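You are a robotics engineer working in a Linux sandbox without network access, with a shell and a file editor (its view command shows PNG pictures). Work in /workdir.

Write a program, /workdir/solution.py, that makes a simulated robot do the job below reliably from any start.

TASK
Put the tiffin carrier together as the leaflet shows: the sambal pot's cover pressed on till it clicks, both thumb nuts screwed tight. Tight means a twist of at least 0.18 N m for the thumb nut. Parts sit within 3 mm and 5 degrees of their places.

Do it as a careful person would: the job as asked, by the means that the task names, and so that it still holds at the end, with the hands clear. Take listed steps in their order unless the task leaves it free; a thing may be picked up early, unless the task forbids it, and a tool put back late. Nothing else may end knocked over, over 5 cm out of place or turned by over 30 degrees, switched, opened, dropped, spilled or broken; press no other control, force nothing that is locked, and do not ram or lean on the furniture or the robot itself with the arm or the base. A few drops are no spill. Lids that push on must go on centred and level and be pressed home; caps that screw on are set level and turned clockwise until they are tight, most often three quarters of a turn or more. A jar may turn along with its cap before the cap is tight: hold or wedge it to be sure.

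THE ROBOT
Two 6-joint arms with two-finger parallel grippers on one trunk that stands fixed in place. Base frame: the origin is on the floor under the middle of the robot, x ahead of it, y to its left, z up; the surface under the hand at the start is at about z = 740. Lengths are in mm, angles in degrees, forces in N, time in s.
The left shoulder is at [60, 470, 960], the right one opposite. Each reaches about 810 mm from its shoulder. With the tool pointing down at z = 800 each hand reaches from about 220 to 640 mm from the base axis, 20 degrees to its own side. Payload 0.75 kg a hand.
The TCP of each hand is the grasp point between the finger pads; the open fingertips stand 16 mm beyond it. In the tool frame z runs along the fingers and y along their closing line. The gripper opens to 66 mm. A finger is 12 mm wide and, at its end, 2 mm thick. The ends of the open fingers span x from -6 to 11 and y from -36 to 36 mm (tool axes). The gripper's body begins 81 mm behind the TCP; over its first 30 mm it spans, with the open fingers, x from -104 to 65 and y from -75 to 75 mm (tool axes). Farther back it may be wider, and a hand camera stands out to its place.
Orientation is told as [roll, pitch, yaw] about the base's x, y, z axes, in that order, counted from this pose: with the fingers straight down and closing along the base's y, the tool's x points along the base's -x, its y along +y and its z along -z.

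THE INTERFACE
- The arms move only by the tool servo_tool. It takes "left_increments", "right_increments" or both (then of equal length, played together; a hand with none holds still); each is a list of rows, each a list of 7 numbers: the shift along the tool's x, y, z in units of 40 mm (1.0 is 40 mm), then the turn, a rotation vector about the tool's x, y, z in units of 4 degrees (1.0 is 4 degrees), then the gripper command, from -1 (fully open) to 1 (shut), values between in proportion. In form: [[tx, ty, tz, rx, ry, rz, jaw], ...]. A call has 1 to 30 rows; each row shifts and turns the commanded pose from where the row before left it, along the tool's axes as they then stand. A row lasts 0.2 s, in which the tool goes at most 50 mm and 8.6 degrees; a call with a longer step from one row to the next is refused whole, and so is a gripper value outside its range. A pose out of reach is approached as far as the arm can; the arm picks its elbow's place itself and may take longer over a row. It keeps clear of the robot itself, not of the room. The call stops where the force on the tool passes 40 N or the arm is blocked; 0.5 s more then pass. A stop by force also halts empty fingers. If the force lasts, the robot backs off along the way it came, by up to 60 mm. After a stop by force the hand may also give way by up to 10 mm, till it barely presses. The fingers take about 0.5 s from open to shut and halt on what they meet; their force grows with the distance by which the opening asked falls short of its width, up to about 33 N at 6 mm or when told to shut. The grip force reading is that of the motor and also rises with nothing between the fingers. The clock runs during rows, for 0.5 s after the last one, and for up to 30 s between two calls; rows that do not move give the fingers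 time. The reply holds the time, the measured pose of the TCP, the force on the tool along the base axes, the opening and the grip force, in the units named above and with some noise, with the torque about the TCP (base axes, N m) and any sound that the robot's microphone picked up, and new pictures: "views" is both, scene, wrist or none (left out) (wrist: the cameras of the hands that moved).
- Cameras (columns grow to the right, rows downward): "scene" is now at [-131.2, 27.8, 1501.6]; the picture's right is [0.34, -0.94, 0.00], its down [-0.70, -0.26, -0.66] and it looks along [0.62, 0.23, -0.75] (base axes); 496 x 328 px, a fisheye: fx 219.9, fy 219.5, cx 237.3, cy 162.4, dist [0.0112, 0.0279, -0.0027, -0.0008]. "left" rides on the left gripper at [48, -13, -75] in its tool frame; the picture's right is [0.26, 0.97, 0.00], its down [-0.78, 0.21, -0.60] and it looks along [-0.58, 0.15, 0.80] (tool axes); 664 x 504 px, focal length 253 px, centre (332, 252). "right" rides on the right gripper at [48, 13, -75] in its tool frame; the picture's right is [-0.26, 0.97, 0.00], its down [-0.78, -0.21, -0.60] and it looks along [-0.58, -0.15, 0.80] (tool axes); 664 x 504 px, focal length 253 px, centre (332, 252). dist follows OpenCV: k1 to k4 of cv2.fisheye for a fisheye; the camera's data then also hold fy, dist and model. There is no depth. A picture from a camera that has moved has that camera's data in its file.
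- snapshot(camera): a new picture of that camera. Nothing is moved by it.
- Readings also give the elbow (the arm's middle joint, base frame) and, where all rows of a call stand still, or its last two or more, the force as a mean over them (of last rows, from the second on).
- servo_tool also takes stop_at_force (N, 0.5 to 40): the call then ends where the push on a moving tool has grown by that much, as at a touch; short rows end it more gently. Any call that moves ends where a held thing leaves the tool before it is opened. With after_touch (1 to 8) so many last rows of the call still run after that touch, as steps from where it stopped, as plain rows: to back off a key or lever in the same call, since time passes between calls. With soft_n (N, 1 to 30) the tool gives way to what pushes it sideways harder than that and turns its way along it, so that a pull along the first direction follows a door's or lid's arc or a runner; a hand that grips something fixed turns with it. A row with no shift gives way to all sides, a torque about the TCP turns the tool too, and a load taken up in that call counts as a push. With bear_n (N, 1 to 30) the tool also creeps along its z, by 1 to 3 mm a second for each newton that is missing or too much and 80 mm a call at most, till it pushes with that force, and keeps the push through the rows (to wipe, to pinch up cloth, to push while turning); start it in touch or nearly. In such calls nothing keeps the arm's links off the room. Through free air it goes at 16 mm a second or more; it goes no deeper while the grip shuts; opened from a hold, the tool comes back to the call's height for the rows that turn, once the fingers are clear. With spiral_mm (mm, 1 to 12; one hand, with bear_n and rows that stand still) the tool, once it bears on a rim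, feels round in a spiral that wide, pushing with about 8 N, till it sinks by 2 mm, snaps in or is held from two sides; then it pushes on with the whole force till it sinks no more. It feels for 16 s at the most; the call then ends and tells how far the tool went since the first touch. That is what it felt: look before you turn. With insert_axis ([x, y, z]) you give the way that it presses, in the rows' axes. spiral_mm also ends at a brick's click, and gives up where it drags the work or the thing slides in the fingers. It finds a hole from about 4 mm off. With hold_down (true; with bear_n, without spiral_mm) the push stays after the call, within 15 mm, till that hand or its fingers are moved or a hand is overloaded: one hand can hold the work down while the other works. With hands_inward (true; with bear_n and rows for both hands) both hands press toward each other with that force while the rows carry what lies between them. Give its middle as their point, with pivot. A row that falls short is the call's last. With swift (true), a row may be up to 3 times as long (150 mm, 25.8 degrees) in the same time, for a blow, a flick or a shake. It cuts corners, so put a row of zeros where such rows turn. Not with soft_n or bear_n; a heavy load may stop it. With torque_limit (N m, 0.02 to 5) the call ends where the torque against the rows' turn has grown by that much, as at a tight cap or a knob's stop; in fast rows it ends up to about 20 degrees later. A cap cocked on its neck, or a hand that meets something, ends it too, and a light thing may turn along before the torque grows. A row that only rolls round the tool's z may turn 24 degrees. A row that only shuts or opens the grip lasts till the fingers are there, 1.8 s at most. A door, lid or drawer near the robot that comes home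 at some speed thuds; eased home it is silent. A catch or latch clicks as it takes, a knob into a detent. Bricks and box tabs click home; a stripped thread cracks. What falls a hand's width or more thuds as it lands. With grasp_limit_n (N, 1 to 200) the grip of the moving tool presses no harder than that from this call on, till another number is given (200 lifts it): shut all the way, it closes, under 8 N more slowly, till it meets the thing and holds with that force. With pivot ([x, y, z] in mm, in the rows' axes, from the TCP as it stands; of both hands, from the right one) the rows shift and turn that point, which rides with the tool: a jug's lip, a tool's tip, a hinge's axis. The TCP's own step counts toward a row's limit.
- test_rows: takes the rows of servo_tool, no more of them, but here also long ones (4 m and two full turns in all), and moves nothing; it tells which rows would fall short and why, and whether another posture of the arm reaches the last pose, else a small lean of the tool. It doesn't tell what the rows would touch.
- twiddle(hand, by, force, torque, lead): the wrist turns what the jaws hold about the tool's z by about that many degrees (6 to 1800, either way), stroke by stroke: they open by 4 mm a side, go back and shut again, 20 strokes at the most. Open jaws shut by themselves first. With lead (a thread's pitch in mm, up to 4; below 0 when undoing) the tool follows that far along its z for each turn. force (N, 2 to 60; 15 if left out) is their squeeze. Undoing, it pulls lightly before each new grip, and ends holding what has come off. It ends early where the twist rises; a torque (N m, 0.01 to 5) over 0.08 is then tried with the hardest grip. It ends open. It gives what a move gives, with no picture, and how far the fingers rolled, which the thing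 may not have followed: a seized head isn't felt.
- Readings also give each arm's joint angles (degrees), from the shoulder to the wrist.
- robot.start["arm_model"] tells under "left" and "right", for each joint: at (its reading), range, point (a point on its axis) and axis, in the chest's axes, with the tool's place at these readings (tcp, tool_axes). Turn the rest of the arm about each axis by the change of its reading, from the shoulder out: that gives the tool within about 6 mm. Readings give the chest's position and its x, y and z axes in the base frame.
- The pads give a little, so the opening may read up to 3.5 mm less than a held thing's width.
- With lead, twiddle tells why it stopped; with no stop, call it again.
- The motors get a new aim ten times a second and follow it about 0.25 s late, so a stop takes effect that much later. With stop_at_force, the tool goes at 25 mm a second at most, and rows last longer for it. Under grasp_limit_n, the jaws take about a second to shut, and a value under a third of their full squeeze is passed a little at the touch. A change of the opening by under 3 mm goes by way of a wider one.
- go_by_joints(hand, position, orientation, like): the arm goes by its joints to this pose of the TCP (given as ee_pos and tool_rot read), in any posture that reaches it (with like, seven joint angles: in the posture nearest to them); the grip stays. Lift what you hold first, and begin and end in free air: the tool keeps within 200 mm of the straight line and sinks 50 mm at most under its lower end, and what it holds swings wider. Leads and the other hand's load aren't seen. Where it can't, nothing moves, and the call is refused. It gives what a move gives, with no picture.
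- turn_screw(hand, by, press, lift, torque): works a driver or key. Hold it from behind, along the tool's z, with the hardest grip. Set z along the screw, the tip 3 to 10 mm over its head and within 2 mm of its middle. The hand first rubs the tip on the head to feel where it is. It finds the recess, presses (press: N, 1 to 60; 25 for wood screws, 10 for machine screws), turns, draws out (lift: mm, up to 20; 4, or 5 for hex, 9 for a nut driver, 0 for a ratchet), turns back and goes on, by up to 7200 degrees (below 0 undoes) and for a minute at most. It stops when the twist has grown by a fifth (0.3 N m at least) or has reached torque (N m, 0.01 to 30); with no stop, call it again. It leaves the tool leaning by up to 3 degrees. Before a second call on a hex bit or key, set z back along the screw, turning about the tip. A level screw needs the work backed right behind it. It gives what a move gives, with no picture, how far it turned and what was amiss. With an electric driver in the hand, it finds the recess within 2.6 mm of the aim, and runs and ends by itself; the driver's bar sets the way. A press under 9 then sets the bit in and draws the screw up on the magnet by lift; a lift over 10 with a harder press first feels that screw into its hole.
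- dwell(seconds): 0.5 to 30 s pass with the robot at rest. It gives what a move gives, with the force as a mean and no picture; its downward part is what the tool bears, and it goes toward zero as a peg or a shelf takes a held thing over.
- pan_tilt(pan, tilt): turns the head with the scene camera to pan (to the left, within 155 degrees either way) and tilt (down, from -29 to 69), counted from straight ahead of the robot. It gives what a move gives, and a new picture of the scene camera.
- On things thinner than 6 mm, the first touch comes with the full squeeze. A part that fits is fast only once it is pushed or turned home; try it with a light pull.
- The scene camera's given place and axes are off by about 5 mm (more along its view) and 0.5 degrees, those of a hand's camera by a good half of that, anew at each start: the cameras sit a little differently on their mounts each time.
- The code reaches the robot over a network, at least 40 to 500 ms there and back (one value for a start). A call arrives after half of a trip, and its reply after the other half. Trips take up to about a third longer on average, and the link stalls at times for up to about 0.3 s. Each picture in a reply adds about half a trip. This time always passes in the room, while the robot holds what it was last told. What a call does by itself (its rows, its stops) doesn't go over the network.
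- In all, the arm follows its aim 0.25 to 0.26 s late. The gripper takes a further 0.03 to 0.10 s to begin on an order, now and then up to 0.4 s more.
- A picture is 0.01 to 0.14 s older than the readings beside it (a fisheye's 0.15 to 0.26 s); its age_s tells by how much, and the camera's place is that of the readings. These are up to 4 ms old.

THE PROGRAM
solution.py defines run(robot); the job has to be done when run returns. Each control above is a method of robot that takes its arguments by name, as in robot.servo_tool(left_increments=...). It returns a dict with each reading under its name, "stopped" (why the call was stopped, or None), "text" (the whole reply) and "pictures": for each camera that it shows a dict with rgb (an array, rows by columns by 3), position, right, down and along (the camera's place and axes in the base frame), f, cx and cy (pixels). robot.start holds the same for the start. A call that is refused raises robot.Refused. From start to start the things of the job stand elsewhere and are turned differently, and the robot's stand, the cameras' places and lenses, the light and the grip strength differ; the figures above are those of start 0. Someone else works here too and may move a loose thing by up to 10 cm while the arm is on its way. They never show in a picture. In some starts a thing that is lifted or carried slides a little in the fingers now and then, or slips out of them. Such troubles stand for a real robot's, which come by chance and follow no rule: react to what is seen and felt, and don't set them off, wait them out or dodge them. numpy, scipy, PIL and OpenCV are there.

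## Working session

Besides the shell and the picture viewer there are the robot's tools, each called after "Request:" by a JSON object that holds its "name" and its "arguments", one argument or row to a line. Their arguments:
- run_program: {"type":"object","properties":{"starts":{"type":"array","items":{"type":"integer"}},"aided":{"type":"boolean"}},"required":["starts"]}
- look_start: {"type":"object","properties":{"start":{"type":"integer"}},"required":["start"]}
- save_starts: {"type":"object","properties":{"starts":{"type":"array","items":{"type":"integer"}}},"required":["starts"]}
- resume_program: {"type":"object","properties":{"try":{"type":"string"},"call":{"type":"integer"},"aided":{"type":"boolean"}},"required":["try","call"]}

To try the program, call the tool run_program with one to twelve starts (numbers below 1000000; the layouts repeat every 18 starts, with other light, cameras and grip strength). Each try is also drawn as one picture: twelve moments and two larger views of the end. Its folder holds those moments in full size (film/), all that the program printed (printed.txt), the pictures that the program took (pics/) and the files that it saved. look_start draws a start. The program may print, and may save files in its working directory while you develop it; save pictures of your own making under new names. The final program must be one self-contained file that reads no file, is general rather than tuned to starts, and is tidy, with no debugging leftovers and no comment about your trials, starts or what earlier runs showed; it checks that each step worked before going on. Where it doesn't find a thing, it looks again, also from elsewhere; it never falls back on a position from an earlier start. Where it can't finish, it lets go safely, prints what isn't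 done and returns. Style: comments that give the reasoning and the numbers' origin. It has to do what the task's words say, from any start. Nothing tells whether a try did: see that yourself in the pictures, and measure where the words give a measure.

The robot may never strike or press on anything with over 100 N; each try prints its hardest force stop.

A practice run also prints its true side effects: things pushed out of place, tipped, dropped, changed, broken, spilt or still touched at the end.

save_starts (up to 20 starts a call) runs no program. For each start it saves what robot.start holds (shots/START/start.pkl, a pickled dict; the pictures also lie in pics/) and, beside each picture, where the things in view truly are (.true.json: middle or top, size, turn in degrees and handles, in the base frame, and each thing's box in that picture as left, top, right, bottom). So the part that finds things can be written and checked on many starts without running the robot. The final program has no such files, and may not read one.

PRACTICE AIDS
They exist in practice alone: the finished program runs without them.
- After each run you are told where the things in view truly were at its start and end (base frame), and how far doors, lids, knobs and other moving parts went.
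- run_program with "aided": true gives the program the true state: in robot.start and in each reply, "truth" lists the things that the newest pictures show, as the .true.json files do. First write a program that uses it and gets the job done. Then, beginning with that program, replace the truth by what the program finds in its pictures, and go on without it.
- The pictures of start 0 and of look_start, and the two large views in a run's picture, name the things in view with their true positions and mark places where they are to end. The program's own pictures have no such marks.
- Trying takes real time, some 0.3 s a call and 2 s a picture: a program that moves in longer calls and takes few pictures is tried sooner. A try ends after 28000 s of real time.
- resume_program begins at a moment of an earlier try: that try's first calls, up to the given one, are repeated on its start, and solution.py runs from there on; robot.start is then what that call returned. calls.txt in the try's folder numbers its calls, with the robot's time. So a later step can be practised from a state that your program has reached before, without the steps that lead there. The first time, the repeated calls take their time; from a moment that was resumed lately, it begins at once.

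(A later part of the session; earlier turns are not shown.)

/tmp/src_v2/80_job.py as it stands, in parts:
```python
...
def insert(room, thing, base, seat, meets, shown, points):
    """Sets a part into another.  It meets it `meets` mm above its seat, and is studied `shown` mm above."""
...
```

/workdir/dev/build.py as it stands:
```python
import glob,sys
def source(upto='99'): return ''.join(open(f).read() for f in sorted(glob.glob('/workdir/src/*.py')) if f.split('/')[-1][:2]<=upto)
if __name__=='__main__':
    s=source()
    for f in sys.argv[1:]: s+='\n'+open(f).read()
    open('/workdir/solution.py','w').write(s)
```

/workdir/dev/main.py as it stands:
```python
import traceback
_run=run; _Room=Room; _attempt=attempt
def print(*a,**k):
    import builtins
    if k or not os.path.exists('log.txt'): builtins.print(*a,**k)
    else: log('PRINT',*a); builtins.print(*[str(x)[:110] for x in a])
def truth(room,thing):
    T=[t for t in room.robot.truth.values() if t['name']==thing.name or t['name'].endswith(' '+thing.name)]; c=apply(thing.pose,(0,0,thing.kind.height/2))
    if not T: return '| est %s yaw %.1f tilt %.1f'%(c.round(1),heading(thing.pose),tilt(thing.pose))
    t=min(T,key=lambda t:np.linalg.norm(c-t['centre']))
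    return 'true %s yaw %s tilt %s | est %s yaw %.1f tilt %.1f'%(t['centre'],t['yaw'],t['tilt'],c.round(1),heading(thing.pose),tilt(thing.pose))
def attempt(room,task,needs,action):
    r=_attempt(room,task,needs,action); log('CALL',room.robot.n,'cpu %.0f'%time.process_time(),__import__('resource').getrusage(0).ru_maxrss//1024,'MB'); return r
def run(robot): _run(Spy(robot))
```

```bash
cd /workdir; cat src/70_handling.py
```

```text
# ----------------------------------------------------------------------------
# Taking hold of things and setting them down
# ----------------------------------------------------------------------------

PAD = np.array([4.0, 0, 9])   # the middle of the fingertips' pads, in tool axes
HOVER = 70   # mm above a grasp: the thing is in the camera's view, the fingers are clear of it
FOOT = np.array([(1, 0, 0), (-1, 0, 0), (0, 0.5, 0)])   # times a thing's radius: points that tell how it stands


class Grasp:
    """A way to hold a thing: the pads close on `point` (its axes) along the thing's y
    turned by `angle`.  The hand may roll about the thing's x and lean about the closing
    line; its fingertips stay above `lowest`.  `cost` tells how much less safe a hold it is."""

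    def __init__(self, point, width, opening, angle=0, lean=0, roll=0, lowest=0, cost=0, pad=PAD):
        self.width, self.opening, self.cost = width, opening, cost + abs(lean) / 12 + abs(roll) / 10
        self.point, self.letting = np.array(point, float), width + 8   # it is let go by 4 mm a side
        T = shift(*point) @ about(2, angle) @ about(0, roll) @ about(1, lean) @ DOWN @ shift(*-np.array(pad))
        tips = apply(T, [(-2, 0, 16), (10, 0, 16)])[:, 2].min()
        self.tool = shift(z=max(lowest - tips, 0)) @ T


LEANS = (0, 15, -15, 30, -30, 42, -42)
# A tier is pinched at its wall, half way between the eyes, so that the hand passes between the rods.
TIER_GRASPS = [Grasp(apply(about(2, off), (0, 53.4, 36)), 2.2, 26, off + flip, lean, cost=abs(off) / 20)
               for off in (0, 12, -12, 22, -22, 32, -32) for flip in (0, 180) for lean in LEANS[:5]]
GRASPS = {
    SLOTTED_TIER: TIER_GRASPS, PLAIN_TIER: TIER_GRASPS, SEATED_TIER: TIER_GRASPS,
    FRAME: [Grasp((ROD_X, 0, 110), 6, 36, angle, lean, cost=2 * abs(np.cos(np.radians(angle))))
            for angle in range(0, 360, 30) for lean in (*LEANS, 55, -55)],
    DIVIDER: [Grasp((x, 0, 26), 3, 22, 0, lean, cost=abs(x) / 25) for x in (0, 16, -16, 24, -24, 32, -32) for lean in LEANS],
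    POT: [Grasp((0, 0, 24), 44, opening, 0, lean) for lean in LEANS for opening in (64, 53)],
    COVER: [Grasp((0, 0, 5), 50, opening, 0, lean, lowest=2.5) for lean in LEANS for opening in (OPEN, 59)],
    # A nut is held on the wrist's axis, so that it can be turned.
    NUT: [Grasp((0, 0, 11), 25, opening, 0, lean, lowest=6, pad=(0, 0, 9)) for lean in LEANS for opening in (46, 35)],
    LID: [Grasp((0, 0, 18), 20, 42, angle, lean, lowest=12) for angle in range(0, 180, 20) for lean in LEANS],
    HANDLE: [Grasp((0, 0, 40), 17.6, 40, 0, lean, roll) for lean in LEANS for roll in (0, 20, -20, 40, -40)],
}


def twins(kind, T):
    """The poses in which a thing looks just as it does at T."""
    return [T @ about(2, angle) for angle in range(0, 360, 15 if kind.is_round else 180)]


def best_hold(arm, kind, T, grasp, lift, clearance, shut=None):
    """Of a thing's twin poses, the one at which this grasp has most room, down at the
    thing and `lift` mm above it; and a mark for that room, below 0 if there is too little.
    `shut` is the clearance of the fingers once they have closed."""
    best, most = None, -1
    for twin in twins(kind, T):
        tool = twin @ grasp.tool
        ends = [arm.reach(tool, 2), arm.reach(shift(z=lift) @ tool, 2)]
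        if ends[0] is None or ends[1] is None:
            continue
        spare = np.min([np.minimum(q - JOINT_RANGE[:, 0], JOINT_RANGE[:, 1] - q) for q in ends])
        gap = min(clearance.of_hand(shift(z=up) @ tool) for up in (0, 25, 60) if up <= lift)
        gap = min(gap, shut.of_hand(tool)) if shut else gap
        mark = min(gap, 9) + min(spare, 20) / 4 + min(np.cos(np.radians(ends[0][5])), 0)
        if gap > 2.5 and mark > most and clearance.of_forearm(ends[0]) > 5:
            best, most = twin, mark
    return best, most


def shut_on(room, arm, width):
    """No tray's rim may be pinched with a thing.  A tray is placed to within 5 mm, so the fingers are taken 2 mm farther in."""
    return Clearance(arm, max(width - 4, 0), room.furniture())


def choose_grasp(room, thing, start, goal, lift, arms, grasps=None):
    """The arm and the grasp that do best both where the thing is and at its goal."""
    best, most, shapes = None, -np.inf, room.shapes(thing)
    for arm in arms:
        at_start = functools.cache(lambda opening: Clearance(arm, opening, [*shapes, (thing.kind, start)]))
        at_goal = functools.cache(lambda opening: Clearance(arm, opening, shapes))
        shut = shut_on(room, arm, GRASPS[thing.kind][0].width)
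        for grasp in grasps or GRASPS[thing.kind]:
            first = best_hold(arm, thing.kind, start, grasp, HOVER, at_start(grasp.opening), shut)[1]
            if first >= 0 and first - grasp.cost > most:
                second = best_hold(arm, thing.kind, goal, grasp, lift, at_goal(grasp.letting))[1]
                mark = (min(first, second) + (first + second) / 2) / 2 - grasp.cost - room.failures * room.rng.random()
                if second >= 0 and mark > most:
                    best, most = (arm, grasp), mark
    return best


def hold_at(room, arm, thing, T, grasp, lift):
    """The twin of T at which the grasp fits best."""
    if thing.holder:
        clearances = [Clearance(arm, grasp.letting, room.shapes(thing))]
    else:
        clearances = [Clearance(arm, grasp.opening, room.shapes()), shut_on(room, arm, grasp.width)]
    twin, _ = best_hold(arm, thing.kind, T, grasp, lift, *clearances)
    if twin is None:
        raise Trouble(f"the {arm.side} hand has no room at the {thing.name}")
    return twin


def to_clear_rods(room, thing):
    """How far a thing has to rise till it is free of the carrier's rods; 0 if it is not near them."""
    if room.frame in (None, thing):
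        return 0
    points = apply(inverse(room.frame.pose) @ thing.pose, thing.kind.points)
    near = np.hypot(np.abs(points[:, 0]) - ROD_X, points[:, 1]) < 14
    return np.max(ROD_TOP + 15 - points[near, 2], initial=0)


def pick(room, arm, thing, grasp):
    """Looks at the thing from above, takes it, lifts it off and sees that it has come along."""
    arm.set_opening(OPEN)
    room.renew(thing, *room.footing(thing.kind, hold_at(room, arm, thing, thing.pose, grasp, HOVER), 2, 1.5))
    room.travel(arm, arm.reach(shift(z=HOVER) @ thing.pose @ grasp.tool))
    room.measure(thing, [], FOOT * thing.kind.radius, 3, [arm.other])
    tool = thing.pose @ grasp.tool
    room.make_way(arm, HOVER, 0)
    arm.set_opening(grasp.opening)
    # The fingertips stop just over the thing to take aim, and to see that it is still there.
    above = shift(z=min(thing.kind.height - grasp.point[2], 25) + 16) @ tool
    arm.steer(above, PAD)
    arm.settle(above, PAD, within=1.2, height=4)
    if not room.look(arm, [thing]):
        room.measure(thing, [], FOOT * thing.kind.radius, 3, [arm.other])
        room.make_way(arm, HOVER, HOVER)
    tool = thing.pose @ grasp.tool
    arm.steer(tool, PAD, touching=True)
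    arm.settle(tool, PAD, within=1.2, height=1.5, touching=True)
    miss = arm.miss(tool, PAD)
    log('pick', thing.name, arm.side, 'miss', miss * [1, 1, 1, 57, 57, 57], np.round(arm.q))
    if np.linalg.norm(miss[:3]) > 4:
        raise Trouble(f"the {arm.side} hand did not get down round the {thing.name}")
    arm.set_opening(0)
    log('   width', arm.width, arm.reply[arm.side + '_finger_force'])
    # The pads give by up to 3.5 mm; a wider reading means that something else is caught too.
    if not grasp.width - 4.5 < arm.width < grasp.width + 1.5:
        raise Trouble(f"the fingers closed to {arm.width:.0f} mm on the {thing.name}")
    # Closing centres the thing between the fingers.
    grip = inverse(arm.tcp) @ thing.pose
    arm.held, arm.grasp, arm.grip, thing.holder = thing, grasp, shift(y=-apply(grip, grasp.point)[1]) @ grip, arm
    if thing in room.fitted:
        room.fitted.remove(thing)
    arm.steer(shift(z=20) @ arm.tcp, pace=8, touching=True)
    arm.steer(shift(z=max(HOVER - 20, to_clear_rods(room, thing))) @ arm.tcp, touching=True)
    study(room, arm, [], FOOT * thing.kind.radius, 6, views=1)


def study(room, arm, bases, points, within, slid=2.5, views=2):
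    """Measures how these points of the held thing lie to the last of `bases`.  Since it was
    last seen it may have `slid` along the pads by so many mm, and turned by as many degrees;
    a round thing has no weight to one side that would turn it much."""
    carry = adjoint(inverse(arm.grip) @ shift(*PAD))
    slide = spread((slid, slid / 2, slid), slid / 3 if arm.held.kind.is_round else slid)
    room.renew(arm.held, arm.held.pose, carry * slide ** 2 @ carry.T + np.diag(CALIBRATED ** 2))
    room.measure(arm.held, bases, points, within, [arm.other], views)


def enter(arm, goal, point, depth):
    """Takes the held thing from just above `goal`, where it first meets its partner, to so
    many mm below.  `point` (the thing's axes) is what has to be in the right place.

    The stroke is made by the shoulder alone, which moves the hand almost straight
    down and scatters least; the start is set off by the stroke's slant."""
    point, tool = apply(arm.grip, point), goal @ inverse(arm.grip)
    end = joints_for(arm.shoulder, tool)
    arm.settle(arm.tcp_at(end - arm.drop_of(6, point)), point, within=0.6, height=3)
    miss = arm.miss(tool, point)
    log('   settled', arm.miss(arm.tcp_at(end - arm.drop_of(6, point)), point) * [1, 1, 1, 57, 57, 57])
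    arm.follow([arm.q + arm.drop_of(depth - miss[2], point)], pace=2, touching=True)
    log('   entered', arm.miss(tool, point) * [1, 1, 1, 57, 57, 57])


def lower(arm, goal):
    """Lets the held thing down toward its goal and 3 mm beyond, or more if the joints stick.  The arm
    yields about a mm for each newton, so it is sent no more than 15 mm ahead of where it has got to.
    Returns how high above its goal the thing has come to rest."""
    point, tool = arm.grip[:3, 3], goal @ inverse(arm.grip)
    height, stalls = -arm.miss(tool, point)[2], 0
    while height > 0.7 and stalls < (3 if height > 2.5 else 2):
        arm.steer(shift(z=max(height - 15, -3 - 2.5 * stalls)) @ tool, point, pace=6, touching=True)
        before, height = height, -arm.miss(tool, point)[2]
        stalls = stalls + 1 if before - height < 1.5 else 0
        log('   lower', arm.miss(tool, point) * [1, 1, 1, 57, 57, 57], arm.reply[arm.side + '_wrist_force'], arm.width)
    return height


def release(arm, opening, lift):
    """Lets go without a jerk and draws the hand straight up."""
    arm.follow([arm.q], touching=True)
    arm.let_go()
    arm.set_opening(opening)
    arm.steer(shift(z=lift) @ arm.tcp, touching=True)


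def carry(room, arm, T):
    """Brings the held thing to this pose."""
    q = arm.reach(T @ inverse(arm.grip))
    if q is None:
        raise Trouble(f"the {arm.side} arm cannot bring the {arm.held.name} to its place")
    room.travel(arm, q)


def set_down(room, arm, place):
    """Stands the held thing on the table or a tray."""
    thing = arm.held
    place = hold_at(room, arm, thing, place, arm.grasp, HOVER)
    carry(room, arm, shift(z=30) @ place)
    study(room, arm, [], FOOT * thing.kind.radius, 3, views=1)
    room.make_way(arm, 30, HOVER)
    height = lower(arm, place)
    if height > 6:
        raise Trouble(f"the {thing.name} came to rest {height:.0f} mm above its place")
    release(arm, arm.grasp.letting, HOVER)
    room.renew(thing, place, standing(3, 3))
    room.measure(thing, [], FOOT * thing.kind.radius, 2.5, room.arms)


TIP = np.array([4.0, 0, 16])   # the end of the fingers, in tool axes
STAND_OFF = shift(z=-45)       # from here a hand goes in along its fingers


def reach_in(room, arm, tools, opening, clearance):
    """Brings the hand before one of these poses, where it has much room, and returns that pose."""
    choices = []
    for T in tools:
        ends = [arm.reach(T @ STAND_OFF, 4), arm.reach(T, 4)]
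        if ends[0] is not None and ends[1] is not None:
            near, far = clearance.of_hand(T), min(*map(clearance.between_arms, ends), clearance.of_hand(T @ STAND_OFF))
            if near > 3 and far > 3:
                choices.append((2 * min(near, 8) + min(far, 25) - tilt(T) / 30 - np.abs(ends[0] - arm.q).sum() / 100, T, ends[0]))
    arm.set_opening(opening)
    for mark, T, q in sorted(choices, key=lambda choice: -choice[0])[:15]:
        way = route(arm, q, room.clearance(arm))
        if way:
            log('reach_in', arm.side, 'mark %.1f tilt %.0f' % (mark, tilt(T)), T[:3, 3], np.round(q), len(choices))
            arm.go(way)
            return T
    raise Trouble(f"the {arm.side} hand has no room to reach in")


def touch_top(room, thing, leans, *under):
    """Sets two fingertips on a flat thing's top.  Returns the arm and the pose of its hand."""
    arm = min(room.arms, key=lambda arm: np.linalg.norm(thing.pose[:3, 3] - arm.shoulder))
    room.park(arm.other)
    top, opening = level(thing.pose) @ shift(z=thing.kind.height), 0.8 * thing.kind.radius
    tools = [top @ about(2, angle) @ about(1, lean) @ DOWN @ shift(*-TIP) for angle in range(0, 360, 15) for lean in leans]
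    T = reach_in(room, arm, tools, opening, Clearance(arm, opening, room.shapes(thing, *under), arm.other))
    arm.settle(shift(z=7) @ T, TIP, within=1.2, height=3)
    arm.follow([arm.q + arm.drop_of(2 - arm.miss(T, TIP)[2], TIP)], pace=3, touching=True)
    return arm, T


def drag_free(room, thing):
    """A low thing in a tray's corner leaves the fingers no room.  It is then drawn
    out by its top, with the hand sent 5 mm too low, which gives about as many newtons."""
    if thing.kind not in (COVER, NUT) or thing.pose[2, 3] > TRAY_FLOOR + 6:
        return
    if choose_grasp(room, thing, thing.pose, thing.pose, HOVER, room.arms):
        return
    room.renew(thing, *room.footing(thing.kind, thing.pose, 2, 1.5))
    room.measure(thing, [], FOOT * thing.kind.radius, 1.5, room.arms)
    others = cKDTree(np.vstack([apply(T, kind.points) for kind, T in room.shapes(thing)])[:, :2])
    slide = max((shift(*25 * about(2, angle)[:3, 0]) for angle in range(0, 360, 15)),
                key=lambda slide: others.query((slide @ thing.pose)[:2, 3])[0])
    arm, T = touch_top(room, thing, LEANS)
    log('drag', thing.name, slide[:3, 3], arm.miss(T, TIP), arm.reply[arm.side + '_wrist_force'])
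    arm.follow(list(arm.line(shift(z=-5) @ T, slide @ shift(z=-5) @ T, step=4)), pace=3, touching=True)
    log('   dragged', arm.miss(T, TIP), arm.reply[arm.side + '_wrist_force'])
    arm.steer(shift(z=HOVER) @ arm.tcp, touching=True)
    room.renew(thing, *room.footing(thing.kind, slide @ thing.pose, 8, 1.5))
    room.measure(thing, [], FOOT * thing.kind.radius, 2.5, room.arms)


def free_places(room, thing):
    """Level places for a thing, clear of the others and of the carrier's site, the best first."""
    others = cKDTree(np.vstack([apply(T, kind.points) for kind, T in room.shapes(thing)])[:, :2])
    site, places = cKDTree(apply(room.site, FRAME.points)[:, :2]), []
    plan = thing.kind.points[np.unique(np.round(thing.kind.points[:, :2] / 7), axis=0, return_index=True)[1]]
    for x, y in itertools.product(range(280, 620, 15), range(-495, 496, 15)):
        if others.query((x, y))[0] > 15:
            far = min(np.linalg.norm((x, y) - arm.shoulder[:2]) for arm in room.arms)
            for angle in (0,) if thing.kind.is_round else (0, 45, 90, 135):
                T = shift(x, y, room.floor_at((x, y))) @ about(2, angle)
                points = apply(T, plan)[:, :2]
                gap, off = (min(tree.query(points, distance_upper_bound=most)[0].min(), most) for tree, most in ((others, 50), (site, 100)))
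                if gap > 10 and off > (65 if thing.kind is NUT else 40) and points[:, 0].min() > room.front + 15:
                    places.append((np.linalg.norm(T[:3, 3] - thing.pose[:3, 3]) / 8 + max(far - 480, 0) / 2 - gap - off / 2, T))
    # Places close to one that has been tried would fail for the same reason.
    tried = []
    for _, T in sorted(places, key=lambda place: place[0]):
        if all(np.abs(apply(T, FOOT * 60) - apply(before, FOOT * 60)).max() > 35 for before in tried):
            tried.append(T)
            yield T


def set_aside(room, thing, suits=lambda T: True):
    """Moves a thing to a free place near by that `suits` what comes next."""
    drag_free(room, thing)
    for T in itertools.islice(filter(suits, free_places(room, thing)), 60):
        way = choose_grasp(room, thing, thing.pose, T, HOVER, room.arms)
        if way:
            log('aside', thing.name, T[:3, 3], way[0].side)
            pick(room, way[0], thing, way[1])
            set_down(room, way[0], T)
            return
    raise Trouble(f"there is no place to move the {thing.name} to")


def fetch(room, thing, goal, lift, arms, grasps=None):
    """Picks a thing up with a grasp that also serves at its goal.  Where there is none,
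    it is first put down elsewhere.  Returns the arm, and the twin of the goal that suits it."""
    def way_from(T):
        return choose_grasp(room, thing, T, goal, lift, arms, grasps)
    drag_free(room, thing)
    if not way_from(thing.pose):
        set_aside(room, thing, way_from)
    way = way_from(thing.pose)
    if not way:
        raise Trouble(f"no hand can take the {thing.name} to its place")
    arm, grasp = way
    log('fetch', thing.name, arm.side, grasp.point, grasp.cost)
    pick(room, arm, thing, grasp)
    return arm, hold_at(room, arm, thing, goal, grasp, lift)
```

```bash
cd /workdir; cat src/80_job.py src/90_run.py
```

```text
# ----------------------------------------------------------------------------
# The leaflet's steps
# ----------------------------------------------------------------------------

NUT_SEAT, PITCH = 158.5, 1.0   # the height of a nut that bears on the handle; the rods are M6
CENTRE = [(0, 0, 0)]


def upright_spare(arm, T):
    """Degrees of the elbow's range that are left with the hand upright over a nut at T."""
    q = arm.reach(shift(z=30) @ shift(*T[:3, 3]) @ GRASPS[NUT][0].tool)
    return -99 if q is None else q[2] - JOINT_RANGE[2, 0]


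def rod_spare(room, place, T, x):
    """What an arm that gets at a nut in this place has to spare over the rod at x of a frame at T."""
    far = [np.linalg.norm(place[:2, 3] - arm.shoulder[:2]) for arm in room.arms]
    return max(upright_spare(arm, T @ shift(x, 0, ROD_TOP)) for arm, mm in zip(room.arms, far) if mm <= max(min(far), 580))


def pairing(room, T, nuts, rods):
    """Which nut goes best on which rod (its x) of a frame at T.  Returns the least spare, and the pairs."""
    orders = [list(zip(order, rods)) for order in itertools.permutations(nuts)]
    return max(((min(rod_spare(room, nut.pose, T, x) for nut, x in pairs), pairs) for pairs in orders), key=lambda found: found[0])


def choose_site(room, frame):
    """Where to build.  The nuts are turned with the hand upright, and so an arm reaches only
    about 570 mm; that holds for both arms only at the front, between the trays.  With the
    rods one behind the other, each hand's camera has both in view while the other hand works."""
    fixed = cKDTree(np.vstack([apply(T, kind.points) for kind, T in room.furniture()]))
    loose = [(thing, cKDTree(apply(thing.pose, thing.kind.points)[:, :2])) for thing in room.known(frame) if thing.kind in GRASPS]
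    best, least = None, np.inf
    for x, y, angle in itertools.product(range(330, 390, 10), range(-90, 100, 10), (15, -15, 25, -25, 35, -35, 45, -45)):
        T = shift(x, y, TABLE) @ about(2, angle)
        points = apply(T, FRAME.points[::3])
        spare, pairs = pairing(room, T, [thing for thing in room.known() if thing.kind is NUT], (ROD_X, -ROD_X))
        gap = fixed.query(points)[0].min()
        if spare > 6 and gap > 12 and room.floor_at((x, y)) == TABLE and x > room.front + 50:
            # A nut is taken last, with the hand upright beside the whole carrier, so it needs more room.
            in_way = [thing for thing, tree in loose if tree.query(points[:, :2])[0].min() < (60 if thing.kind is NUT else 35)]
            cost = 3 * len(in_way) + abs(y) / 10 + abs(angle) / 15 - min(spare, 20) / 3 - min(gap, 40) / 8
            if cost < least:
                best, least = (T, in_way, dict(pairs)), cost
    if best is None:
        raise Trouble("there is no room to build the carrier within reach")
    return best


def place_frame(room, frame):
    room.site, in_way, rods = choose_site(room, frame)
    log('site', room.site[:3, 3], heading(room.site), [t.name for t in in_way])
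    for thing in in_way:
        # The carrier will stand between the arms, so a nut has to go to the side of the arm that is to fit it.
        set_aside(room, thing, lambda T: thing not in rods or rod_spare(room, T, room.site, rods[thing]) > 6)
    set_down(room, *fetch(room, frame, room.site, HOVER, room.arms))
    room.frame = frame


def landmarks(room, base):
    """The carrier's uppermost big part, and then `base`, which it helps to find."""
    return list(dict.fromkeys([*room.top(), base]))


class Joint:
    """How a thing goes into the carrier.  `seat` is its place in the axes of `base`.  On the way
    down, its `points` first meet the base `meets` mm above the seat, where they have `play` mm
    of room all round.  From `shown` mm above the seat both sides of the joint can be seen."""

    def __init__(self, thing, base, seat, points, meets, shown, play):
        self.thing, self.base, self.seat, self.points = thing, base, seat, np.array(points, float)
        self.meets, self.shown, self.play = meets, shown, play

    def goal(self, up=0):
        return shift(z=up) @ level(self.base.pose @ self.seat)

    def turn_like(self, T):
        """Turns the seat to the heading of T, one of its twins."""
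        self.seat = self.seat @ about(2, heading(inverse(self.goal()) @ T))

    def offsets(self, up=0):
        """Where each point, or the one so many mm above it, is from its place at the seat."""
        points = self.points + (0, 0, up)
        return apply(inverse(self.goal()) @ self.thing.pose, points) - points


def on_rods(thing, frame, seat, eye_height):
    meets = ROD_TOP - eye_height - seat
    return Joint(thing, frame, shift(z=seat), [(ROD_X, 0, eye_height), (-ROD_X, 0, eye_height)], meets, meets + 20, 1.0)


def mate(room, arm, joint):
    """Starts the held thing into its joint.  The arm scatters by about as much as there is play,
    so a try may end on the edge: then the thing is lifted, measured anew and tried again."""
    bases, depth = landmarks(room, joint.base), min(joint.meets, 7)
    carry(room, arm, joint.goal(joint.shown + 15))
    for attempt in range(12):
        arm.steer(joint.goal(joint.shown) @ inverse(arm.grip), touching=attempt > 0)
        room.stir()
        study(room, arm, bases, joint.points, 0.25 + joint.play / 8, 1 if attempt else 2.5)
        room.make_way(arm, joint.shown - joint.meets + depth, 0)
        enter(arm, joint.goal(joint.meets), joint.points.mean(0), depth)
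        log('   ARM', joint.offsets().ravel() - [0, 0, joint.meets] * len(joint.points))
        if joint.offsets()[:, 2].max() < joint.meets - 2:
            # The arm has sunk, but the thing may have stayed behind and slid in the fingers.
            room.stir()
            study(room, arm, bases[:1], joint.points, 0.8, 1, 1)
            off = joint.offsets()
            log('   SEEN', off.ravel() - [0, 0, joint.meets] * len(joint.points))
            if off[:, 2].max() < joint.meets - 2.5 and np.hypot(*off[:, :2].T).max() < 3.5:
                return
        room.make_way(arm, 0, joint.shown - joint.meets + depth)
        arm.steer(shift(z=12) @ arm.tcp, touching=True)
    raise Trouble(f"the {joint.thing.name} does not go into its place")


def is_seated(room, joint):
    """Measures the thing where it should now be.  If it is there, it counts as part of the carrier.

    A part that has missed its seat lies 4 mm too high or more, and a measurement errs by up to 1.7 mm."""
    thing, is_plate = joint.thing, joint.thing.kind is DIVIDER
    if thing in room.fitted:
        room.fitted.remove(thing)
    # Of the divider only the top edge shows well, and its ends are hidden in their slots.
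    up, doubt = (DIVIDER.height, spread((0.6, 1.5, 1.5), 1)) if is_plate else (0, spread(2, 1.5))
    bases = landmarks(room, joint.base)[:2 if joint.base is room.frame else 1]
    for views in (2, 4):
        room.stir(1.5, 1)
        thing.stay = Stay(inverse(room.frame.pose) @ joint.goal(), doubt, room.frame.stay)
        room.measure(thing, bases, joint.points + (0, 0, up), 1.0, room.arms, views)
        log('SEAT', thing.name, to_twist(inverse(joint.goal()) @ thing.pose) * [1, 1, 1, 57, 57, 57], truth(room, thing))
        off = joint.offsets(up)
        if np.hypot(*off[:, :2].T).max() < 4.5 and off[:, 2].max() < 2.5 and (is_plate or tilt(thing.pose) < 5):
            thing.seat = inverse(room.frame.pose) @ (joint.goal() if is_plate else thing.pose)
            room.fitted.append(thing)
            return True
    return False


def fit(room, joint):
    """Puts a thing into its place in the carrier, unless an earlier try has left it there."""
    thing = joint.thing
    thing.hints = [joint.goal()]
    if not thing.stay or np.linalg.norm((thing.pose - joint.goal())[:3, 3]) < 6:
        if is_seated(room, joint):
            return
    arm, goal = fetch(room, thing, joint.goal(), joint.shown + 20, room.arms)
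    joint.turn_like(goal)
    mate(room, arm, joint)
    room.make_way(arm, joint.meets, joint.shown - joint.meets + 35)
    height = lower(arm, joint.goal())
    log('   in hand at', joint.offsets().ravel())
    if height > 5:
        raise Trouble(f"the {thing.name} sticks {height:.0f} mm above its place")
    release(arm, arm.grasp.letting, joint.shown + 25)
    if not is_seated(room, joint):
        raise Trouble(f"the {thing.name} does not sit in its place")


def press_cover(room, cover, pot):
    """Presses on the cover's middle with two fingertips, harder and harder, till it snaps."""
    arm, T = touch_top(room, cover, LEANS[:3], pot)
    for newtons in (8, 14, 20, 26, 32):
        arm.push(newtons, TIP)
        log('press', newtons, arm.miss(T, TIP), arm.reply[arm.side + '_wrist_force'], arm.heard)
        if newtons >= 14 and has_snapped(room):
            break
    arm.push(0, TIP)
    arm.steer(T @ STAND_OFF, touching=True)


def has_snapped(room):
    return any(re.search("snap|click", sound) for arm in room.arms for sound in arm.heard)


def close_pot(room, cover, pot):
    """Loose, the cover rests 23.5 mm above the pot's foot; it snaps down by 1.2 mm."""
    joint = Joint(cover, pot, shift(z=23.5), CENTRE, 6.5, 25, 0.3)
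    if cover not in room.fitted:
        fit(room, joint)
    press_cover(room, cover, pot)
    joint.seat = shift(z=-1.2) @ joint.seat
    if not is_seated(room, joint) or not has_snapped(room):
        raise Trouble(f"the {cover.name} has not clicked home")


SWING = 40               # degrees to each side of the line across the handle, which the fingers then clear
GENTLE, LOOSE = 23, 35   # openings that turn a free nut of 25 mm, and that pass round it
ON_AXIS = np.array([0, 0, 16.0])
# N m: a nut has met the handle; the task's figure; and what is aimed at, since a reading scatters by 0.02.
SNUG, TIGHT, AIM = 0.08, 0.18, 0.26


def round_nut(arm, frame, nut, tips, pinch=ON_AXIS):
    """The pose of a hand upright over a nut at this place, closing across the handle, with
    the point `pinch` of the tool on the nut's axis, so many mm above the table."""
    tools = [shift(*nut[:2], TABLE + tips) @ about(2, heading(frame.pose) + angle) @ DOWN @ shift(*-pinch) for angle in (0, 180)]
    return min(tools, key=lambda T: abs(joints_for(arm.shoulder, T)[5]))


def centre_on(room, arm, nut, tips, pinch, roll=0):
    """Brings the open fingers, which are round the nut, to its middle.  The hand's own camera has it in full view."""
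    room.stir(2, 1)
    if nut not in room.fitted:
        nut.stay = Stay(nut.seat, PLAY, room.frame.stay)
    if not room.look(arm, [nut]):
        raise Trouble(f"the {nut.name} is not between the fingers")
    tool = round_nut(arm, room.frame, nut.pose[:3, 3], tips, pinch) @ shift(*pinch) @ about(2, roll) @ shift(*-pinch)
    arm.settle(tool, pinch, within=0.9, height=1.8, touching=True)
    log('   centred', arm.miss(tool, pinch) * [1, 1, 1, 57, 57, 57], truth(room, nut))


def steady(room, arm, nut):
    """Holds the carrier by this nut, so that it cannot turn along with the other one.  The hand
    leans away from its fellow, and pinches too lightly to undo a tight nut.  Returns its pose."""
    outward = level(room.frame.pose) @ about(2, 90 - 90 * np.sign(nut.seat[0, 3])) @ shift(ROD_X, 0, NUT_SEAT + 10)
    tools = [outward @ about(2, side) @ about(1, lean) @ about(2, flip) @ DOWN @ shift(*-PAD)
             for side, lean, flip in itertools.product(range(-45, 46, 15), range(20, 61, 5), (0, 180))]
    T = reach_in(room, arm, tools, 40, Clearance(arm, 40, room.shapes(), arm.other, np.linspace(-SWING, SWING, 5)))
    arm.settle(T @ shift(z=-25), PAD, within=1.5, height=3)
    arm.steer(T, PAD, touching=True)
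    arm.settle(T, PAD, within=1.2, height=2, touching=True)
    arm.set_opening(GENTLE + 0.5)
    log('   steady', arm.width, arm.reply[arm.side + '_finger_force'], arm.miss(T, PAD) * [1, 1, 1, 57, 57, 57])
    return T


def go_round(room, arm, nut):
    """Brings the open fingers down on both sides of a nut that is on its rod."""
    tool = round_nut(arm, room.frame, nut.pose[:3, 3], nut.seat[2, 3] + 4)
    arm.set_opening(40)
    room.travel(arm, arm.reach(tool @ STAND_OFF))
    arm.settle(tool @ shift(z=-20), ON_AXIS, within=1.2, height=3)
    arm.steer(tool, ON_AXIS, touching=True)


def start_nut(room, nut, x):
    """Sets a nut on the rod at this x and runs it down to within a turn of the handle."""
    frame = room.frame
    joint = Joint(nut, frame, shift(x, 0, ROD_TOP - 4.4), CENTRE, 4.4, 24, 0.4)
    nut.hints = [joint.goal(), joint.goal(-5)]
    arms = [arm for arm in room.arms if upright_spare(arm, joint.goal()) > 2]
    if np.linalg.norm((nut.pose - joint.goal(-2))[:3, 3]) < 7:
        arm = max(room.arms, key=lambda arm: upright_spare(arm, joint.goal()))
        nut.seat = shift(x, 0, np.clip(nut.pose[2, 3] - TABLE, NUT_SEAT, joint.seat[2, 3]))
        go_round(room, arm, nut)
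    else:
        arm, _ = fetch(room, nut, joint.goal(), 30, arms, GRASPS[NUT][:2])
        joint.turn_like(round_nut(arm, frame, joint.goal()[:3, 3], ROD_TOP) @ DOWN)
        mate(room, arm, joint)
        lower(arm, joint.goal())
        log('   NUT at', joint.offsets().ravel(), np.round(arm.q), truth(room, nut))
        release(arm, LOOSE, 0)
        nut.seat = joint.seat
    room.park(arm.other)
    centre_on(room, arm, nut, nut.seat[2, 3] + 1, ON_AXIS)
    middle = arm.reading[5]
    for stroke in range(int((nut.seat[2, 3] - NUT_SEAT - 0.7) / PITCH * 180 / SWING)):
        arm.wind((LOOSE, middle - SWING), (GENTLE, middle + SWING))
        log('   stroke', stroke, 'twist %.3f' % arm.twist, arm.width, arm.reply[arm.side + '_finger_force'])
        if arm.twist > 0.22:   # twice the wrist's friction: the nut has come down on the handle
            break
    arm.wind((LOOSE, middle))
    arm.steer(arm.tcp @ STAND_OFF, touching=True)
    joint.seat = shift(x, 0, NUT_SEAT + 1)
    if not is_seated(room, joint):
        raise Trouble(f"the {nut.name} has not run down its rod")


def wrist_friction(arm):
    """The twist that the wrist reads when it turns clockwise with nothing in the fingers."""
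    start, twists = arm.command[5], []
    for step in range(1, 7):
        arm.wind((LOOSE, start + 4 * step))
        twists.append(arm.twist)
    return np.mean(twists[1:])


def turn_nut(room, arm, nut, friction, span, step, enough):
    """One stroke with the hardest grip, in steps, till the nut resists with `enough` N m.
    Returns the greatest twist that it took, as a mean of two readings in small steps."""
    # A long stroke has to turn about the nut's axis; a short one holds best in the pads' middle.
    pinch, tips = (ON_AXIS, 4) if span > SWING else (ON_AXIS + (3, 0, 0), 3)
    centre_on(room, arm, nut, NUT_SEAT + tips, pinch, -span / 2)
    start, twists, most = arm.command[5], [0], 0
    arm.wind((0, start))
    for angle in range(step, span + 1, step):
        arm.wind((0, start + angle))
        twists.append(arm.twist - friction)
        most = max(most, twists[-1] if span > SWING else np.mean(twists[-2:]))
        if most > enough:
            break
    log('   turn', arm.side, ' '.join('%.2f' % t for t in twists[1:]), 'w', arm.width, arm.reply[arm.side + '_finger_force'], truth(room, nut).split('|')[0])
    # The wrist is unwound before the fingers open, or it would fling the carrier round.
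    arm.wind((0, arm.reading[5] - DEAD_BAND[5]), (LOOSE, arm.reading[5]), (LOOSE, start))
    return most


def tighten(room, nut, other, aim):
    """Turns a nut till it takes `aim` N m, while the other hand holds the carrier by the other nut."""
    arm = max(room.arms, key=lambda arm: arm.sign * (nut.pose[1, 3] - other.pose[1, 3]))
    go_round(room, arm, nut)
    hold = steady(room, arm.other, other)
    centre_on(room, arm, nut, NUT_SEAT + 4, ON_AXIS, -SWING)
    friction, twists = wrist_friction(arm), [0]
    log('tighten', arm.side, aim, 'friction %.3f' % friction)
    while not nut.is_snug and len(twists) < 20:
        twists.append(turn_nut(room, arm, nut, friction, 2 * SWING, 20, SNUG))
        nut.is_snug = twists[-1] > SNUG
    # Weak fingers slip on the nut just short of the aim; more strokes would then add nothing.
    while nut.is_snug and max(twists) < aim and sum(twist > TIGHT for twist in twists) < 5 and len(twists) < 32:
        twists.append(turn_nut(room, arm, nut, friction, 30, 3, aim))
    nut.seat[2, 3] = NUT_SEAT
    arm.other.set_opening(40)
    arm.other.steer(hold @ STAND_OFF, touching=True)
    room.park(arm.other)
    arm.steer(arm.tcp @ STAND_OFF, touching=True)
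    room.stir(4, 3)
    room.measure(room.top()[0], [], FOOT * 60, 1.5, room.arms)
    log('TIGHTENED', np.round(twists, 2))
    if max(twists) < min(aim, TIGHT + 0.03):
        raise Trouble(f"a {nut.name} has taken only {max(twists):.2f} N m")


# ----------------------------------------------------------------------------
# The whole job
# ----------------------------------------------------------------------------


def back_off(room, arm):
    """Draws the hand out from among the things: straight up, or back along empty fingers if that is clearer."""
    if not arm.held:
        arm.set_opening(max(arm.opening, arm.width + 8))
    for step in range(8):
        clearance = room.clearance(arm)
        if step > 1 and clearance(arm.q) > 12 and not (arm.held and to_clear_rods(room, arm.held)):
            return
        ways = [shift(z=25) @ arm.tcp] + [arm.tcp @ shift(z=-25)] * (not arm.held)
        ways = [T for T in ways if arm.reach(T) is not None and T[2, 3] < 1080]
        if not ways:
            return
        arm.steer(max(ways, key=lambda T: clearance(arm.reach(T))), touching=True)


def put_away(room, arm):
    """Stands what is still in the hand at a free place, by feel if it cannot be seen."""
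    thing, clearance = arm.held, Clearance(arm, arm.grasp.letting, room.shapes(arm.held))
    for place in free_places(room, thing):
        place, _ = best_hold(arm, thing.kind, place, arm.grasp, HOVER, clearance)
        if place is not None:
            carry(room, arm, shift(z=45) @ place)
            with contextlib.suppress(Trouble):
                study(room, arm, [], FOOT * thing.kind.radius, 3, slid=6, views=1)
            room.park(arm.other)
            lower(arm, place)
            release(arm, arm.grasp.letting, HOVER)
            return
    raise Trouble(f"there is no place to put the {thing.name} down")


def withdraw(room):
    """From whatever state: both hands empty and parked.  A hand that leans is under the other one, so it goes first."""
    for arm in room.arms:
        arm.anchor()
    for arm in sorted(room.arms, key=lambda arm: (arm.held is not None, -tilt(arm.tcp))):
        if not room.is_parked(arm) or arm.held:
            back_off(room, arm)
            if arm.held:
                put_away(room, arm)
            with contextlib.suppress(Trouble):   # the other hand may be in its way for now
                room.park(arm)
    for arm in room.arms:
        room.park(arm)


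def attempt(room, task, needs, action):
    """Does a step.  Whatever goes wrong, the hands withdraw, look at all things anew and begin the step again."""
    for room.failures in range(6):
        try:
            if room.failures:
                withdraw(room)
                survey(room)
            missing = [thing.name for thing in needs if not thing.stay]
            if missing:
                raise Trouble(f"the {missing[0]} is not found")
            action()
            log('DONE', task, room.arms[0].reply['t'])
            return True
        except Exception as trouble:
            log('TROUBLE', task, room.arms[0].reply['t'], traceback.format_exc(-4))
            print(f"Trouble with {task}: {trouble}")
    return False


def run(robot):
    frame, lid, handle = Thing("tiffin frame", FRAME), Thing("tiffin lid", LID), Thing("tiffin handle", HANDLE)
    green, yellow, pink = (Thing(f"{colour} tiffin tier", kind) for colour, kind in zip(("green", "yellow", "pink"), TINTS))
    divider, pot, cover = Thing("tier divider", DIVIDER), Thing("sambal pot", POT), Thing("sambal pot cover", COVER)
    nuts = [Thing("thumb nut", NUT), Thing("thumb nut", NUT)]
    # Big things are looked for first, since they hide the small ones and mimic their edges.
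    room = Room(robot, [green, yellow, pink, lid, frame, handle, divider, pot, cover, *nuts])

    def begin():
        withdraw(room)
        survey(room)

    def fitting(joint):
        return f"fitting the {joint.thing.name}", [], lambda: fit(room, joint)

    def start_next_nut():
        loose = [nut for nut in nuts if nut not in room.fitted]
        rods = [x for x in (ROD_X, -ROD_X) if all(nut in loose or nut.seat[0, 3] * x < 0 for nut in nuts)]
        pairs = [(nut, x) for nut in loose for x in rods if np.linalg.norm(apply(inverse(frame.pose), nut.pose[:3, 3]) - (x, 0, 162)) < 8]
        start_nut(room, *(pairs or pairing(room, frame.pose, loose, rods)[1])[0])

    def tightening(which, aim):
        return "tightening the nuts", nuts, lambda: tighten(room, *room.fitted[-2:][::which], aim)

    # The leaflet's order.  The divider stands across the tier's eyes, in slots that begin 31 mm
    # above its seat; the pot stands in a ring 6.6 mm deep.  One nut is brought down first so
    # that the handle lies flat, and so that it holds while the other is tightened.
    steps = [("finding the things", [], begin),
             ("setting up the frame", [frame, *nuts], lambda: place_frame(room, frame)),
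             fitting(on_rods(green, frame, 4, 43.5)),
             fitting(Joint(divider, green, shift(z=4.3) @ about(2, 90), [(50, 0, 0), (-50, 0, 0)], 31, 55, 0.6)),
             fitting(on_rods(yellow, frame, 50, 43.5)),
             fitting(on_rods(pink, frame, 96, 43.5)),
             fitting(Joint(pot, pink, shift(z=5.5), CENTRE, 6.6, 40, 0.6)),
             ("closing the sambal pot", [], lambda: close_pot(room, cover, pot)),
             fitting(on_rods(lid, frame, 141.5, 7)),
             fitting(on_rods(handle, frame, 153.5, 0)),
             ("starting the first nut", nuts, start_next_nut),
             ("starting the second nut", nuts, start_next_nut),
             tightening(-1, SNUG), tightening(1, AIM), tightening(-1, AIM)]
    while steps and attempt(room, *steps[0]):
        steps.pop(0)
    attempt(room, "clearing the hands", [], lambda: withdraw(room))
    print("Not done: " + ", ".join(dict.fromkeys(step[0] for step in steps)) if steps else "The tiffin carrier is put together.")
```

```bash
cd /workdir; cat dev/dry.py; (python3 dev/dry.py dev/main.py 4,5 > /tmp/d1.txt 2>&1 &) ; sleep 1; mkdir -p /tmp/dd2; python3 dev/dry.py dev/main.py 1,12 > /tmp/d2.txt 2>&1; sleep 20; tail -n 12 /tmp/d1.txt /tmp/d2.txt | cut -c1-200
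```

```text
"""dry.py probe layouts : kinematic dry run, perfect arm, synthetic sightings"""
import sys,os,pickle,time; sys.path.insert(0,'/workdir/dev')
os.environ['OPENBLAS_NUM_THREADS']='1'
import build
os.makedirs('/tmp/dry%d'%os.getpid(),exist_ok=True); os.chdir('/tmp/dry%d'%os.getpid())
exec(build.source()+open('/workdir/dev/aid.py').read()+open('/workdir/'+sys.argv[1]).read())
LAY=pickle.load(open('/tmp/layouts.pkl','rb'))
class Fake:
    class Refused(Exception): pass
    def __init__(s,start):
        s.start=start; s.r={k:v for k,v in start.items() if k!='pictures'}; s.r.update(stopped=None,text='',truth=[]); s.T={}; s.rows=0; s.calls=0
        for side in('left','right'): s.T[side]=pose(Rotation.from_euler('xyz',start[side+'_tool_rot'],degrees=True).as_matrix(),start[side+'_ee_pos'])@DOWN
        s.mount={k:inverse(s.T[k])@camera_pose(start['pictures'][k]) for k in s.T}; s.read=dict(s.T)
    def reply(s,side):
        sh=np.array([60.,470*(1 if side=='left' else -1),960]); q=joints_for(sh,s.T[side])
        if q is not None: s.read[side]=joint_frames(sh,q-SAG)[-1]
        T=s.read[side]; s.r[side+'_ee_pos']=T[:3,3].tolist(); s.r[side+'_tool_rot']=Rotation.from_matrix((T@DOWN)[:3,:3]).as_euler('xyz',degrees=True).tolist(); s.calls+=1
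        return dict(s.r)
    def servo_tool(s,**k):
        side='left' if 'left_increments' in k else 'right'
        for r in k[side+'_increments']:
            assert np.linalg.norm(r[:3])<=1.25 and (np.linalg.norm(r[3:6])<=2.15 or (np.abs(r[:5]).max()<1e-6 and abs(r[5])<=6)),r
            s.T[side]=s.T[side]@from_twist(np.array(r[:6])*spread(40,4)); s.rows+=1
        s.r[side+'_grip_width']=max((1-r[6])*33,WIDTH[0] if r[6]>.99 else 0)
        return s.reply(side)
    def go_by_joints(s,hand,position,orientation,like=None):
        s.T[hand]=pose(Rotation.from_euler('xyz',orientation,degrees=True).as_matrix(),position)@DOWN; return s.reply(hand)
    def twiddle(s,hand,**k): return dict(s.reply(hand),stopped='twist')
    def snapshot(s,camera):
        C=s.read[camera]@s.mount[camera]; return dict(text='',pictures={camera:dict(rgb=np.zeros((4,4,3),np.uint8),position=C[:3,3],right=C[:3,0],down=C[:3,1],along=C[:3,2])})
DEAD_BAND*=0; WIDTH=[0]
_pick=pick
def pick(room,arm,thing,grasp): WIDTH[0]=grasp.width; return _pick(room,arm,thing,grasp)
def best_sighting(picture,kind,guess,doubt,others,rng):
    s=Sighting.__new__(Sighting); t=Thing('',kind); t.stay=Stay(guess,spread(1,1)); s.weights=picture.foresee(t,others); s.target=np.zeros(6); s.pose=guess; s.seen=inverse(picture.camera)@guess
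    s.match=s.merit=s.share=float(s.weights.any()); s.misfit=s.stay=None; return s
keep=record=save=lambda *a:None
truth=lambda *a:''
FRONT=[268,215,272,218,220,222,220,272,225,230,228,230,230,230,230,230,230,230]
def survey(room):
    if room.front: raise SystemExit
    room.front=FRONT[st]
    for t in LAY[st]:
        th=next((th for th in room.things if th.name==t['name'] and not th.stay),None)
        if not th: th=Thing(t['name'],KINDS[t['name']]); room.things.append(th)
        th.stay=Stay(truepose(t),spread(.5,.5))
has_snapped=lambda room:True
Arm.twist=property(lambda a:.1+.3*(a.opening==0))
CALIBRATION_DOUBT=CALIBRATION_DOUBT/15
def go(R):
    try: run(R)
    except SystemExit: pass
import builtins
def print(*a,**k): builtins.print(*a,**k) if k else log(*a)
for st in map(int,sys.argv[2].split(',')):
    LOG=open(f'/tmp/dry_{st}.txt','w'); t=time.time(); R=Fake(pickle.load(open(f'/workdir/shots/{st}/start.pkl','rb'))); go(R); L=open(f'/tmp/dry_{st}.txt').read().split('\n')
    builtins.print(st,'%.0fs'%(time.time()-t),R.calls,'calls',[l for l in L if l.startswith(('site','aside'))],[l.strip()[:110] for l in L if 'Error' in l or l.startswith(('Trouble','Not done','The tif'))],flush=True)
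==> /tmp/d1.txt <==
<string>:726: RuntimeWarning: invalid value encountered in divide
4 182s 499 calls ["site [330. -10. 740.] -25.000000000000004 ['thumb nut']", 'aside thumb nut [ 505. -300.  744.] right'] ['The tiffin carrier is put together.']
5 167s 517 calls ["site [330.  70. 740.] 35.0 ['thumb nut']", 'aside thumb nut [490. 315. 744.] left', 'aside thumb nut [ 385. -120.  744.] right'] ['The tiffin carrier is put together.']

==> /tmp/d2.txt <==
<string>:726: RuntimeWarning: invalid value encountered in divide
1 178s 507 calls ["site [350.   0. 740.] -45.0 ['sambal pot']", 'aside sambal pot [460. 225. 744.] left'] ['The tiffin carrier is put together.']
12 184s 520 calls ['site [330.   0. 740.] 35.0 []', 'aside sambal pot [ 460. -255.  744.] right', 'aside thumb nut [ 505. -285.  744.] right', 'aside thumb nut [445. 195. 744.] left'] ['The tiffin car
```

```bash
cd /workdir; grep -n "drag\|^fetch\|reach_in" /tmp/dry_4.txt | cut -c1-160; python3 - <<'E'
import sys; sys.path.insert(0,'dev')
import build
L=build.source().split('\n'); print('\n'.join(L[720:728]))
E
grep -c drag /tmp/dry_{1,5,12}.txt
```

```text
22:fetch tiffin frame right [ 69.   0. 110.] 1.2246467991473532e-16
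42:fetch green tiffin tier left [28.3  45.29 36.  ] 1.6
99:fetch tier divider left [ 0.  0. 26.] 2.5
149:fetch yellow tiffin tier left [ 0.  53.4 36. ] 0.0
220:fetch pink tiffin tier right [ 0.  53.4 36. ] 0.0
275:fetch sambal pot left [ 0.  0. 24.] 0.0
315:reach_in right mark 39.8 tilt 15 [ 580.73 -197.05  771.09] [ 30.  45. -21.  -6.  52.  23.] 51
316:drag sambal pot cover [-17.68 -17.68   0.  ] [ 2.71  1.52  1.97  0.01 -0.01  0.  ] [-0.2, -0.3, -0.3]
317:   dragged [17.68 17.68  5.    0.   -0.    0.  ] [-0.2, -0.3, -0.3]
321:fetch sambal pot cover right [0. 0. 5.] 1.25
361:reach_in right mark 40.4 tilt 15 [329.95 -10.27 892.09] [ 57.  26. -11.   7.  62. -26.] 53
374:fetch tiffin lid right [ 0.  0. 18.] 0.0
440:fetch tiffin handle right [ 0.  0. 40.] 0.0
499:fetch thumb nut right [ 0.  0. 11.] 0.0
587:fetch thumb nut left [ 0.  0. 11.] 0.0
675:reach_in right mark 34.3 tilt 60 [398.15 -47.18 909.54] [ 28.  42. -20.  60.  85.  68.] 23
689:reach_in left mark 35.3 tilt 40 [262.39  26.41 912.82] [-70.   3.  28.  27.  22. 143.] 38
703:reach_in right mark 34.8 tilt 60 [398.15 -47.18 909.54] [ 28.  42. -20.  60.  85.  68.] 22

@functools.lru_cache(maxsize=4)
def developed(picture):
    """The picture evenly exposed, with the shadows lifted and the grain smoothed."""
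    bright = np.percentile(picture.rgb[::4, ::4].max(2), 80)
    return cv2.GaussianBlur(190 * (picture.rgb.astype(np.float32) / np.float32(bright)) ** 0.8, (0, 0), 0.7)


/tmp/dry_1.txt:0
/tmp/dry_5.txt:0
/tmp/dry_12.txt:0
```

```bash
cd /workdir; ls runs | tr '\n' ' ' | cut -c1-1500; echo; grep -l "left the tool" runs/*/text.txt; grep -h "left the tool" runs/*/log.txt | cut -c1-260 | head; df -h /workdir | tail -1; python3 -c "import pyflakes" ; python3 -c "import pycodestyle"
```

```text
002_start5 003_start4 004_start4 005_start13 005_start2 006_start0 006_start1 006_start10 006_start11 006_start2 006_start3 006_start4 006_start5 006_start6 006_start7 006_start8 006_start9 007_start12 007_start13 007_start14 007_start15 007_start16 007_start17 008_start4 008_start9 009_start1 009_start10 009_start4 010_start0 010_start1 010_start2 010_start4 011_start0 011_start1 011_start4 012_start0 012_start1 012_start2 012_start4 013_start2 014_start2 015_start2 016_start0 016_start1 016_start2 016_start3 016_start4 016_start6 016_start7 016_start8 017_start2 018_start2 019_start2 020_start2 021_start10 021_start11 021_start12 021_start13 021_start14 021_start15 021_start16 021_start17 021_start2 021_start4 021_start5 021_start9 022_start18 022_start19 022_start21 022_start22 022_start23 022_start24 022_start25 022_start27 022_start28 022_start30 022_start33 022_start34 

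runs/016_start2/text.txt
runs/016_start4/text.txt
runs/017_start2/text.txt
runs/019_start2/text.txt
runs/022_start28/text.txt
TEXT 615 ['stopped in row 12 (right hand): the held thing left the tool; the commanded pose is now the measured one']
<run_path>.Trouble: the right arm was stopped: stopped in row 12 (right hand): the held thing left the tool; the commanded pose is now the measured one
TEXT 784 ['stopped in row 12 (right hand): the held thing left the tool; the commanded pose is now the measured one']
<run_path>.Trouble: the right arm was stopped: stopped in row 12 (right hand): the held thing left the tool; the commanded pose is now the measured one
TEXT 628 ['stopped in row 3 (right hand): the held thing left the tool; the commanded pose is now the measured one']
<run_path>.Trouble: the right arm was stopped: stopped in row 3 (right hand): the held thing left the tool; the commanded pose is now the measured one
TEXT 1023 ['stopped in row 3 (left hand): the held thing left the tool; the commanded pose is now the measured one']
the left arm was stopped: stopped in row 3 (left hand): the held thing left the tool; the commanded pose is now the measured one
TEXT 1160 ['stopped in row 2 (right hand): the held thing left the tool; the commanded pose is now the measured one']
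the left arm was stopped: stopped in row 2 (right hand): the held thing left the tool; the commanded pose is now the measured one
/dev/vda        252G  6.1G   76G   8% /Traceback (most recent call last):
  File "<string>", line 1, in <module>
    import pyflakes
ModuleNotFoundError: No module named 'pyflakes'
Traceback (most recent call last):
  File "<string>", line 1, in <module>
    import pycodestyle
ModuleNotFoundError: No module named 'pycodestyle'
```

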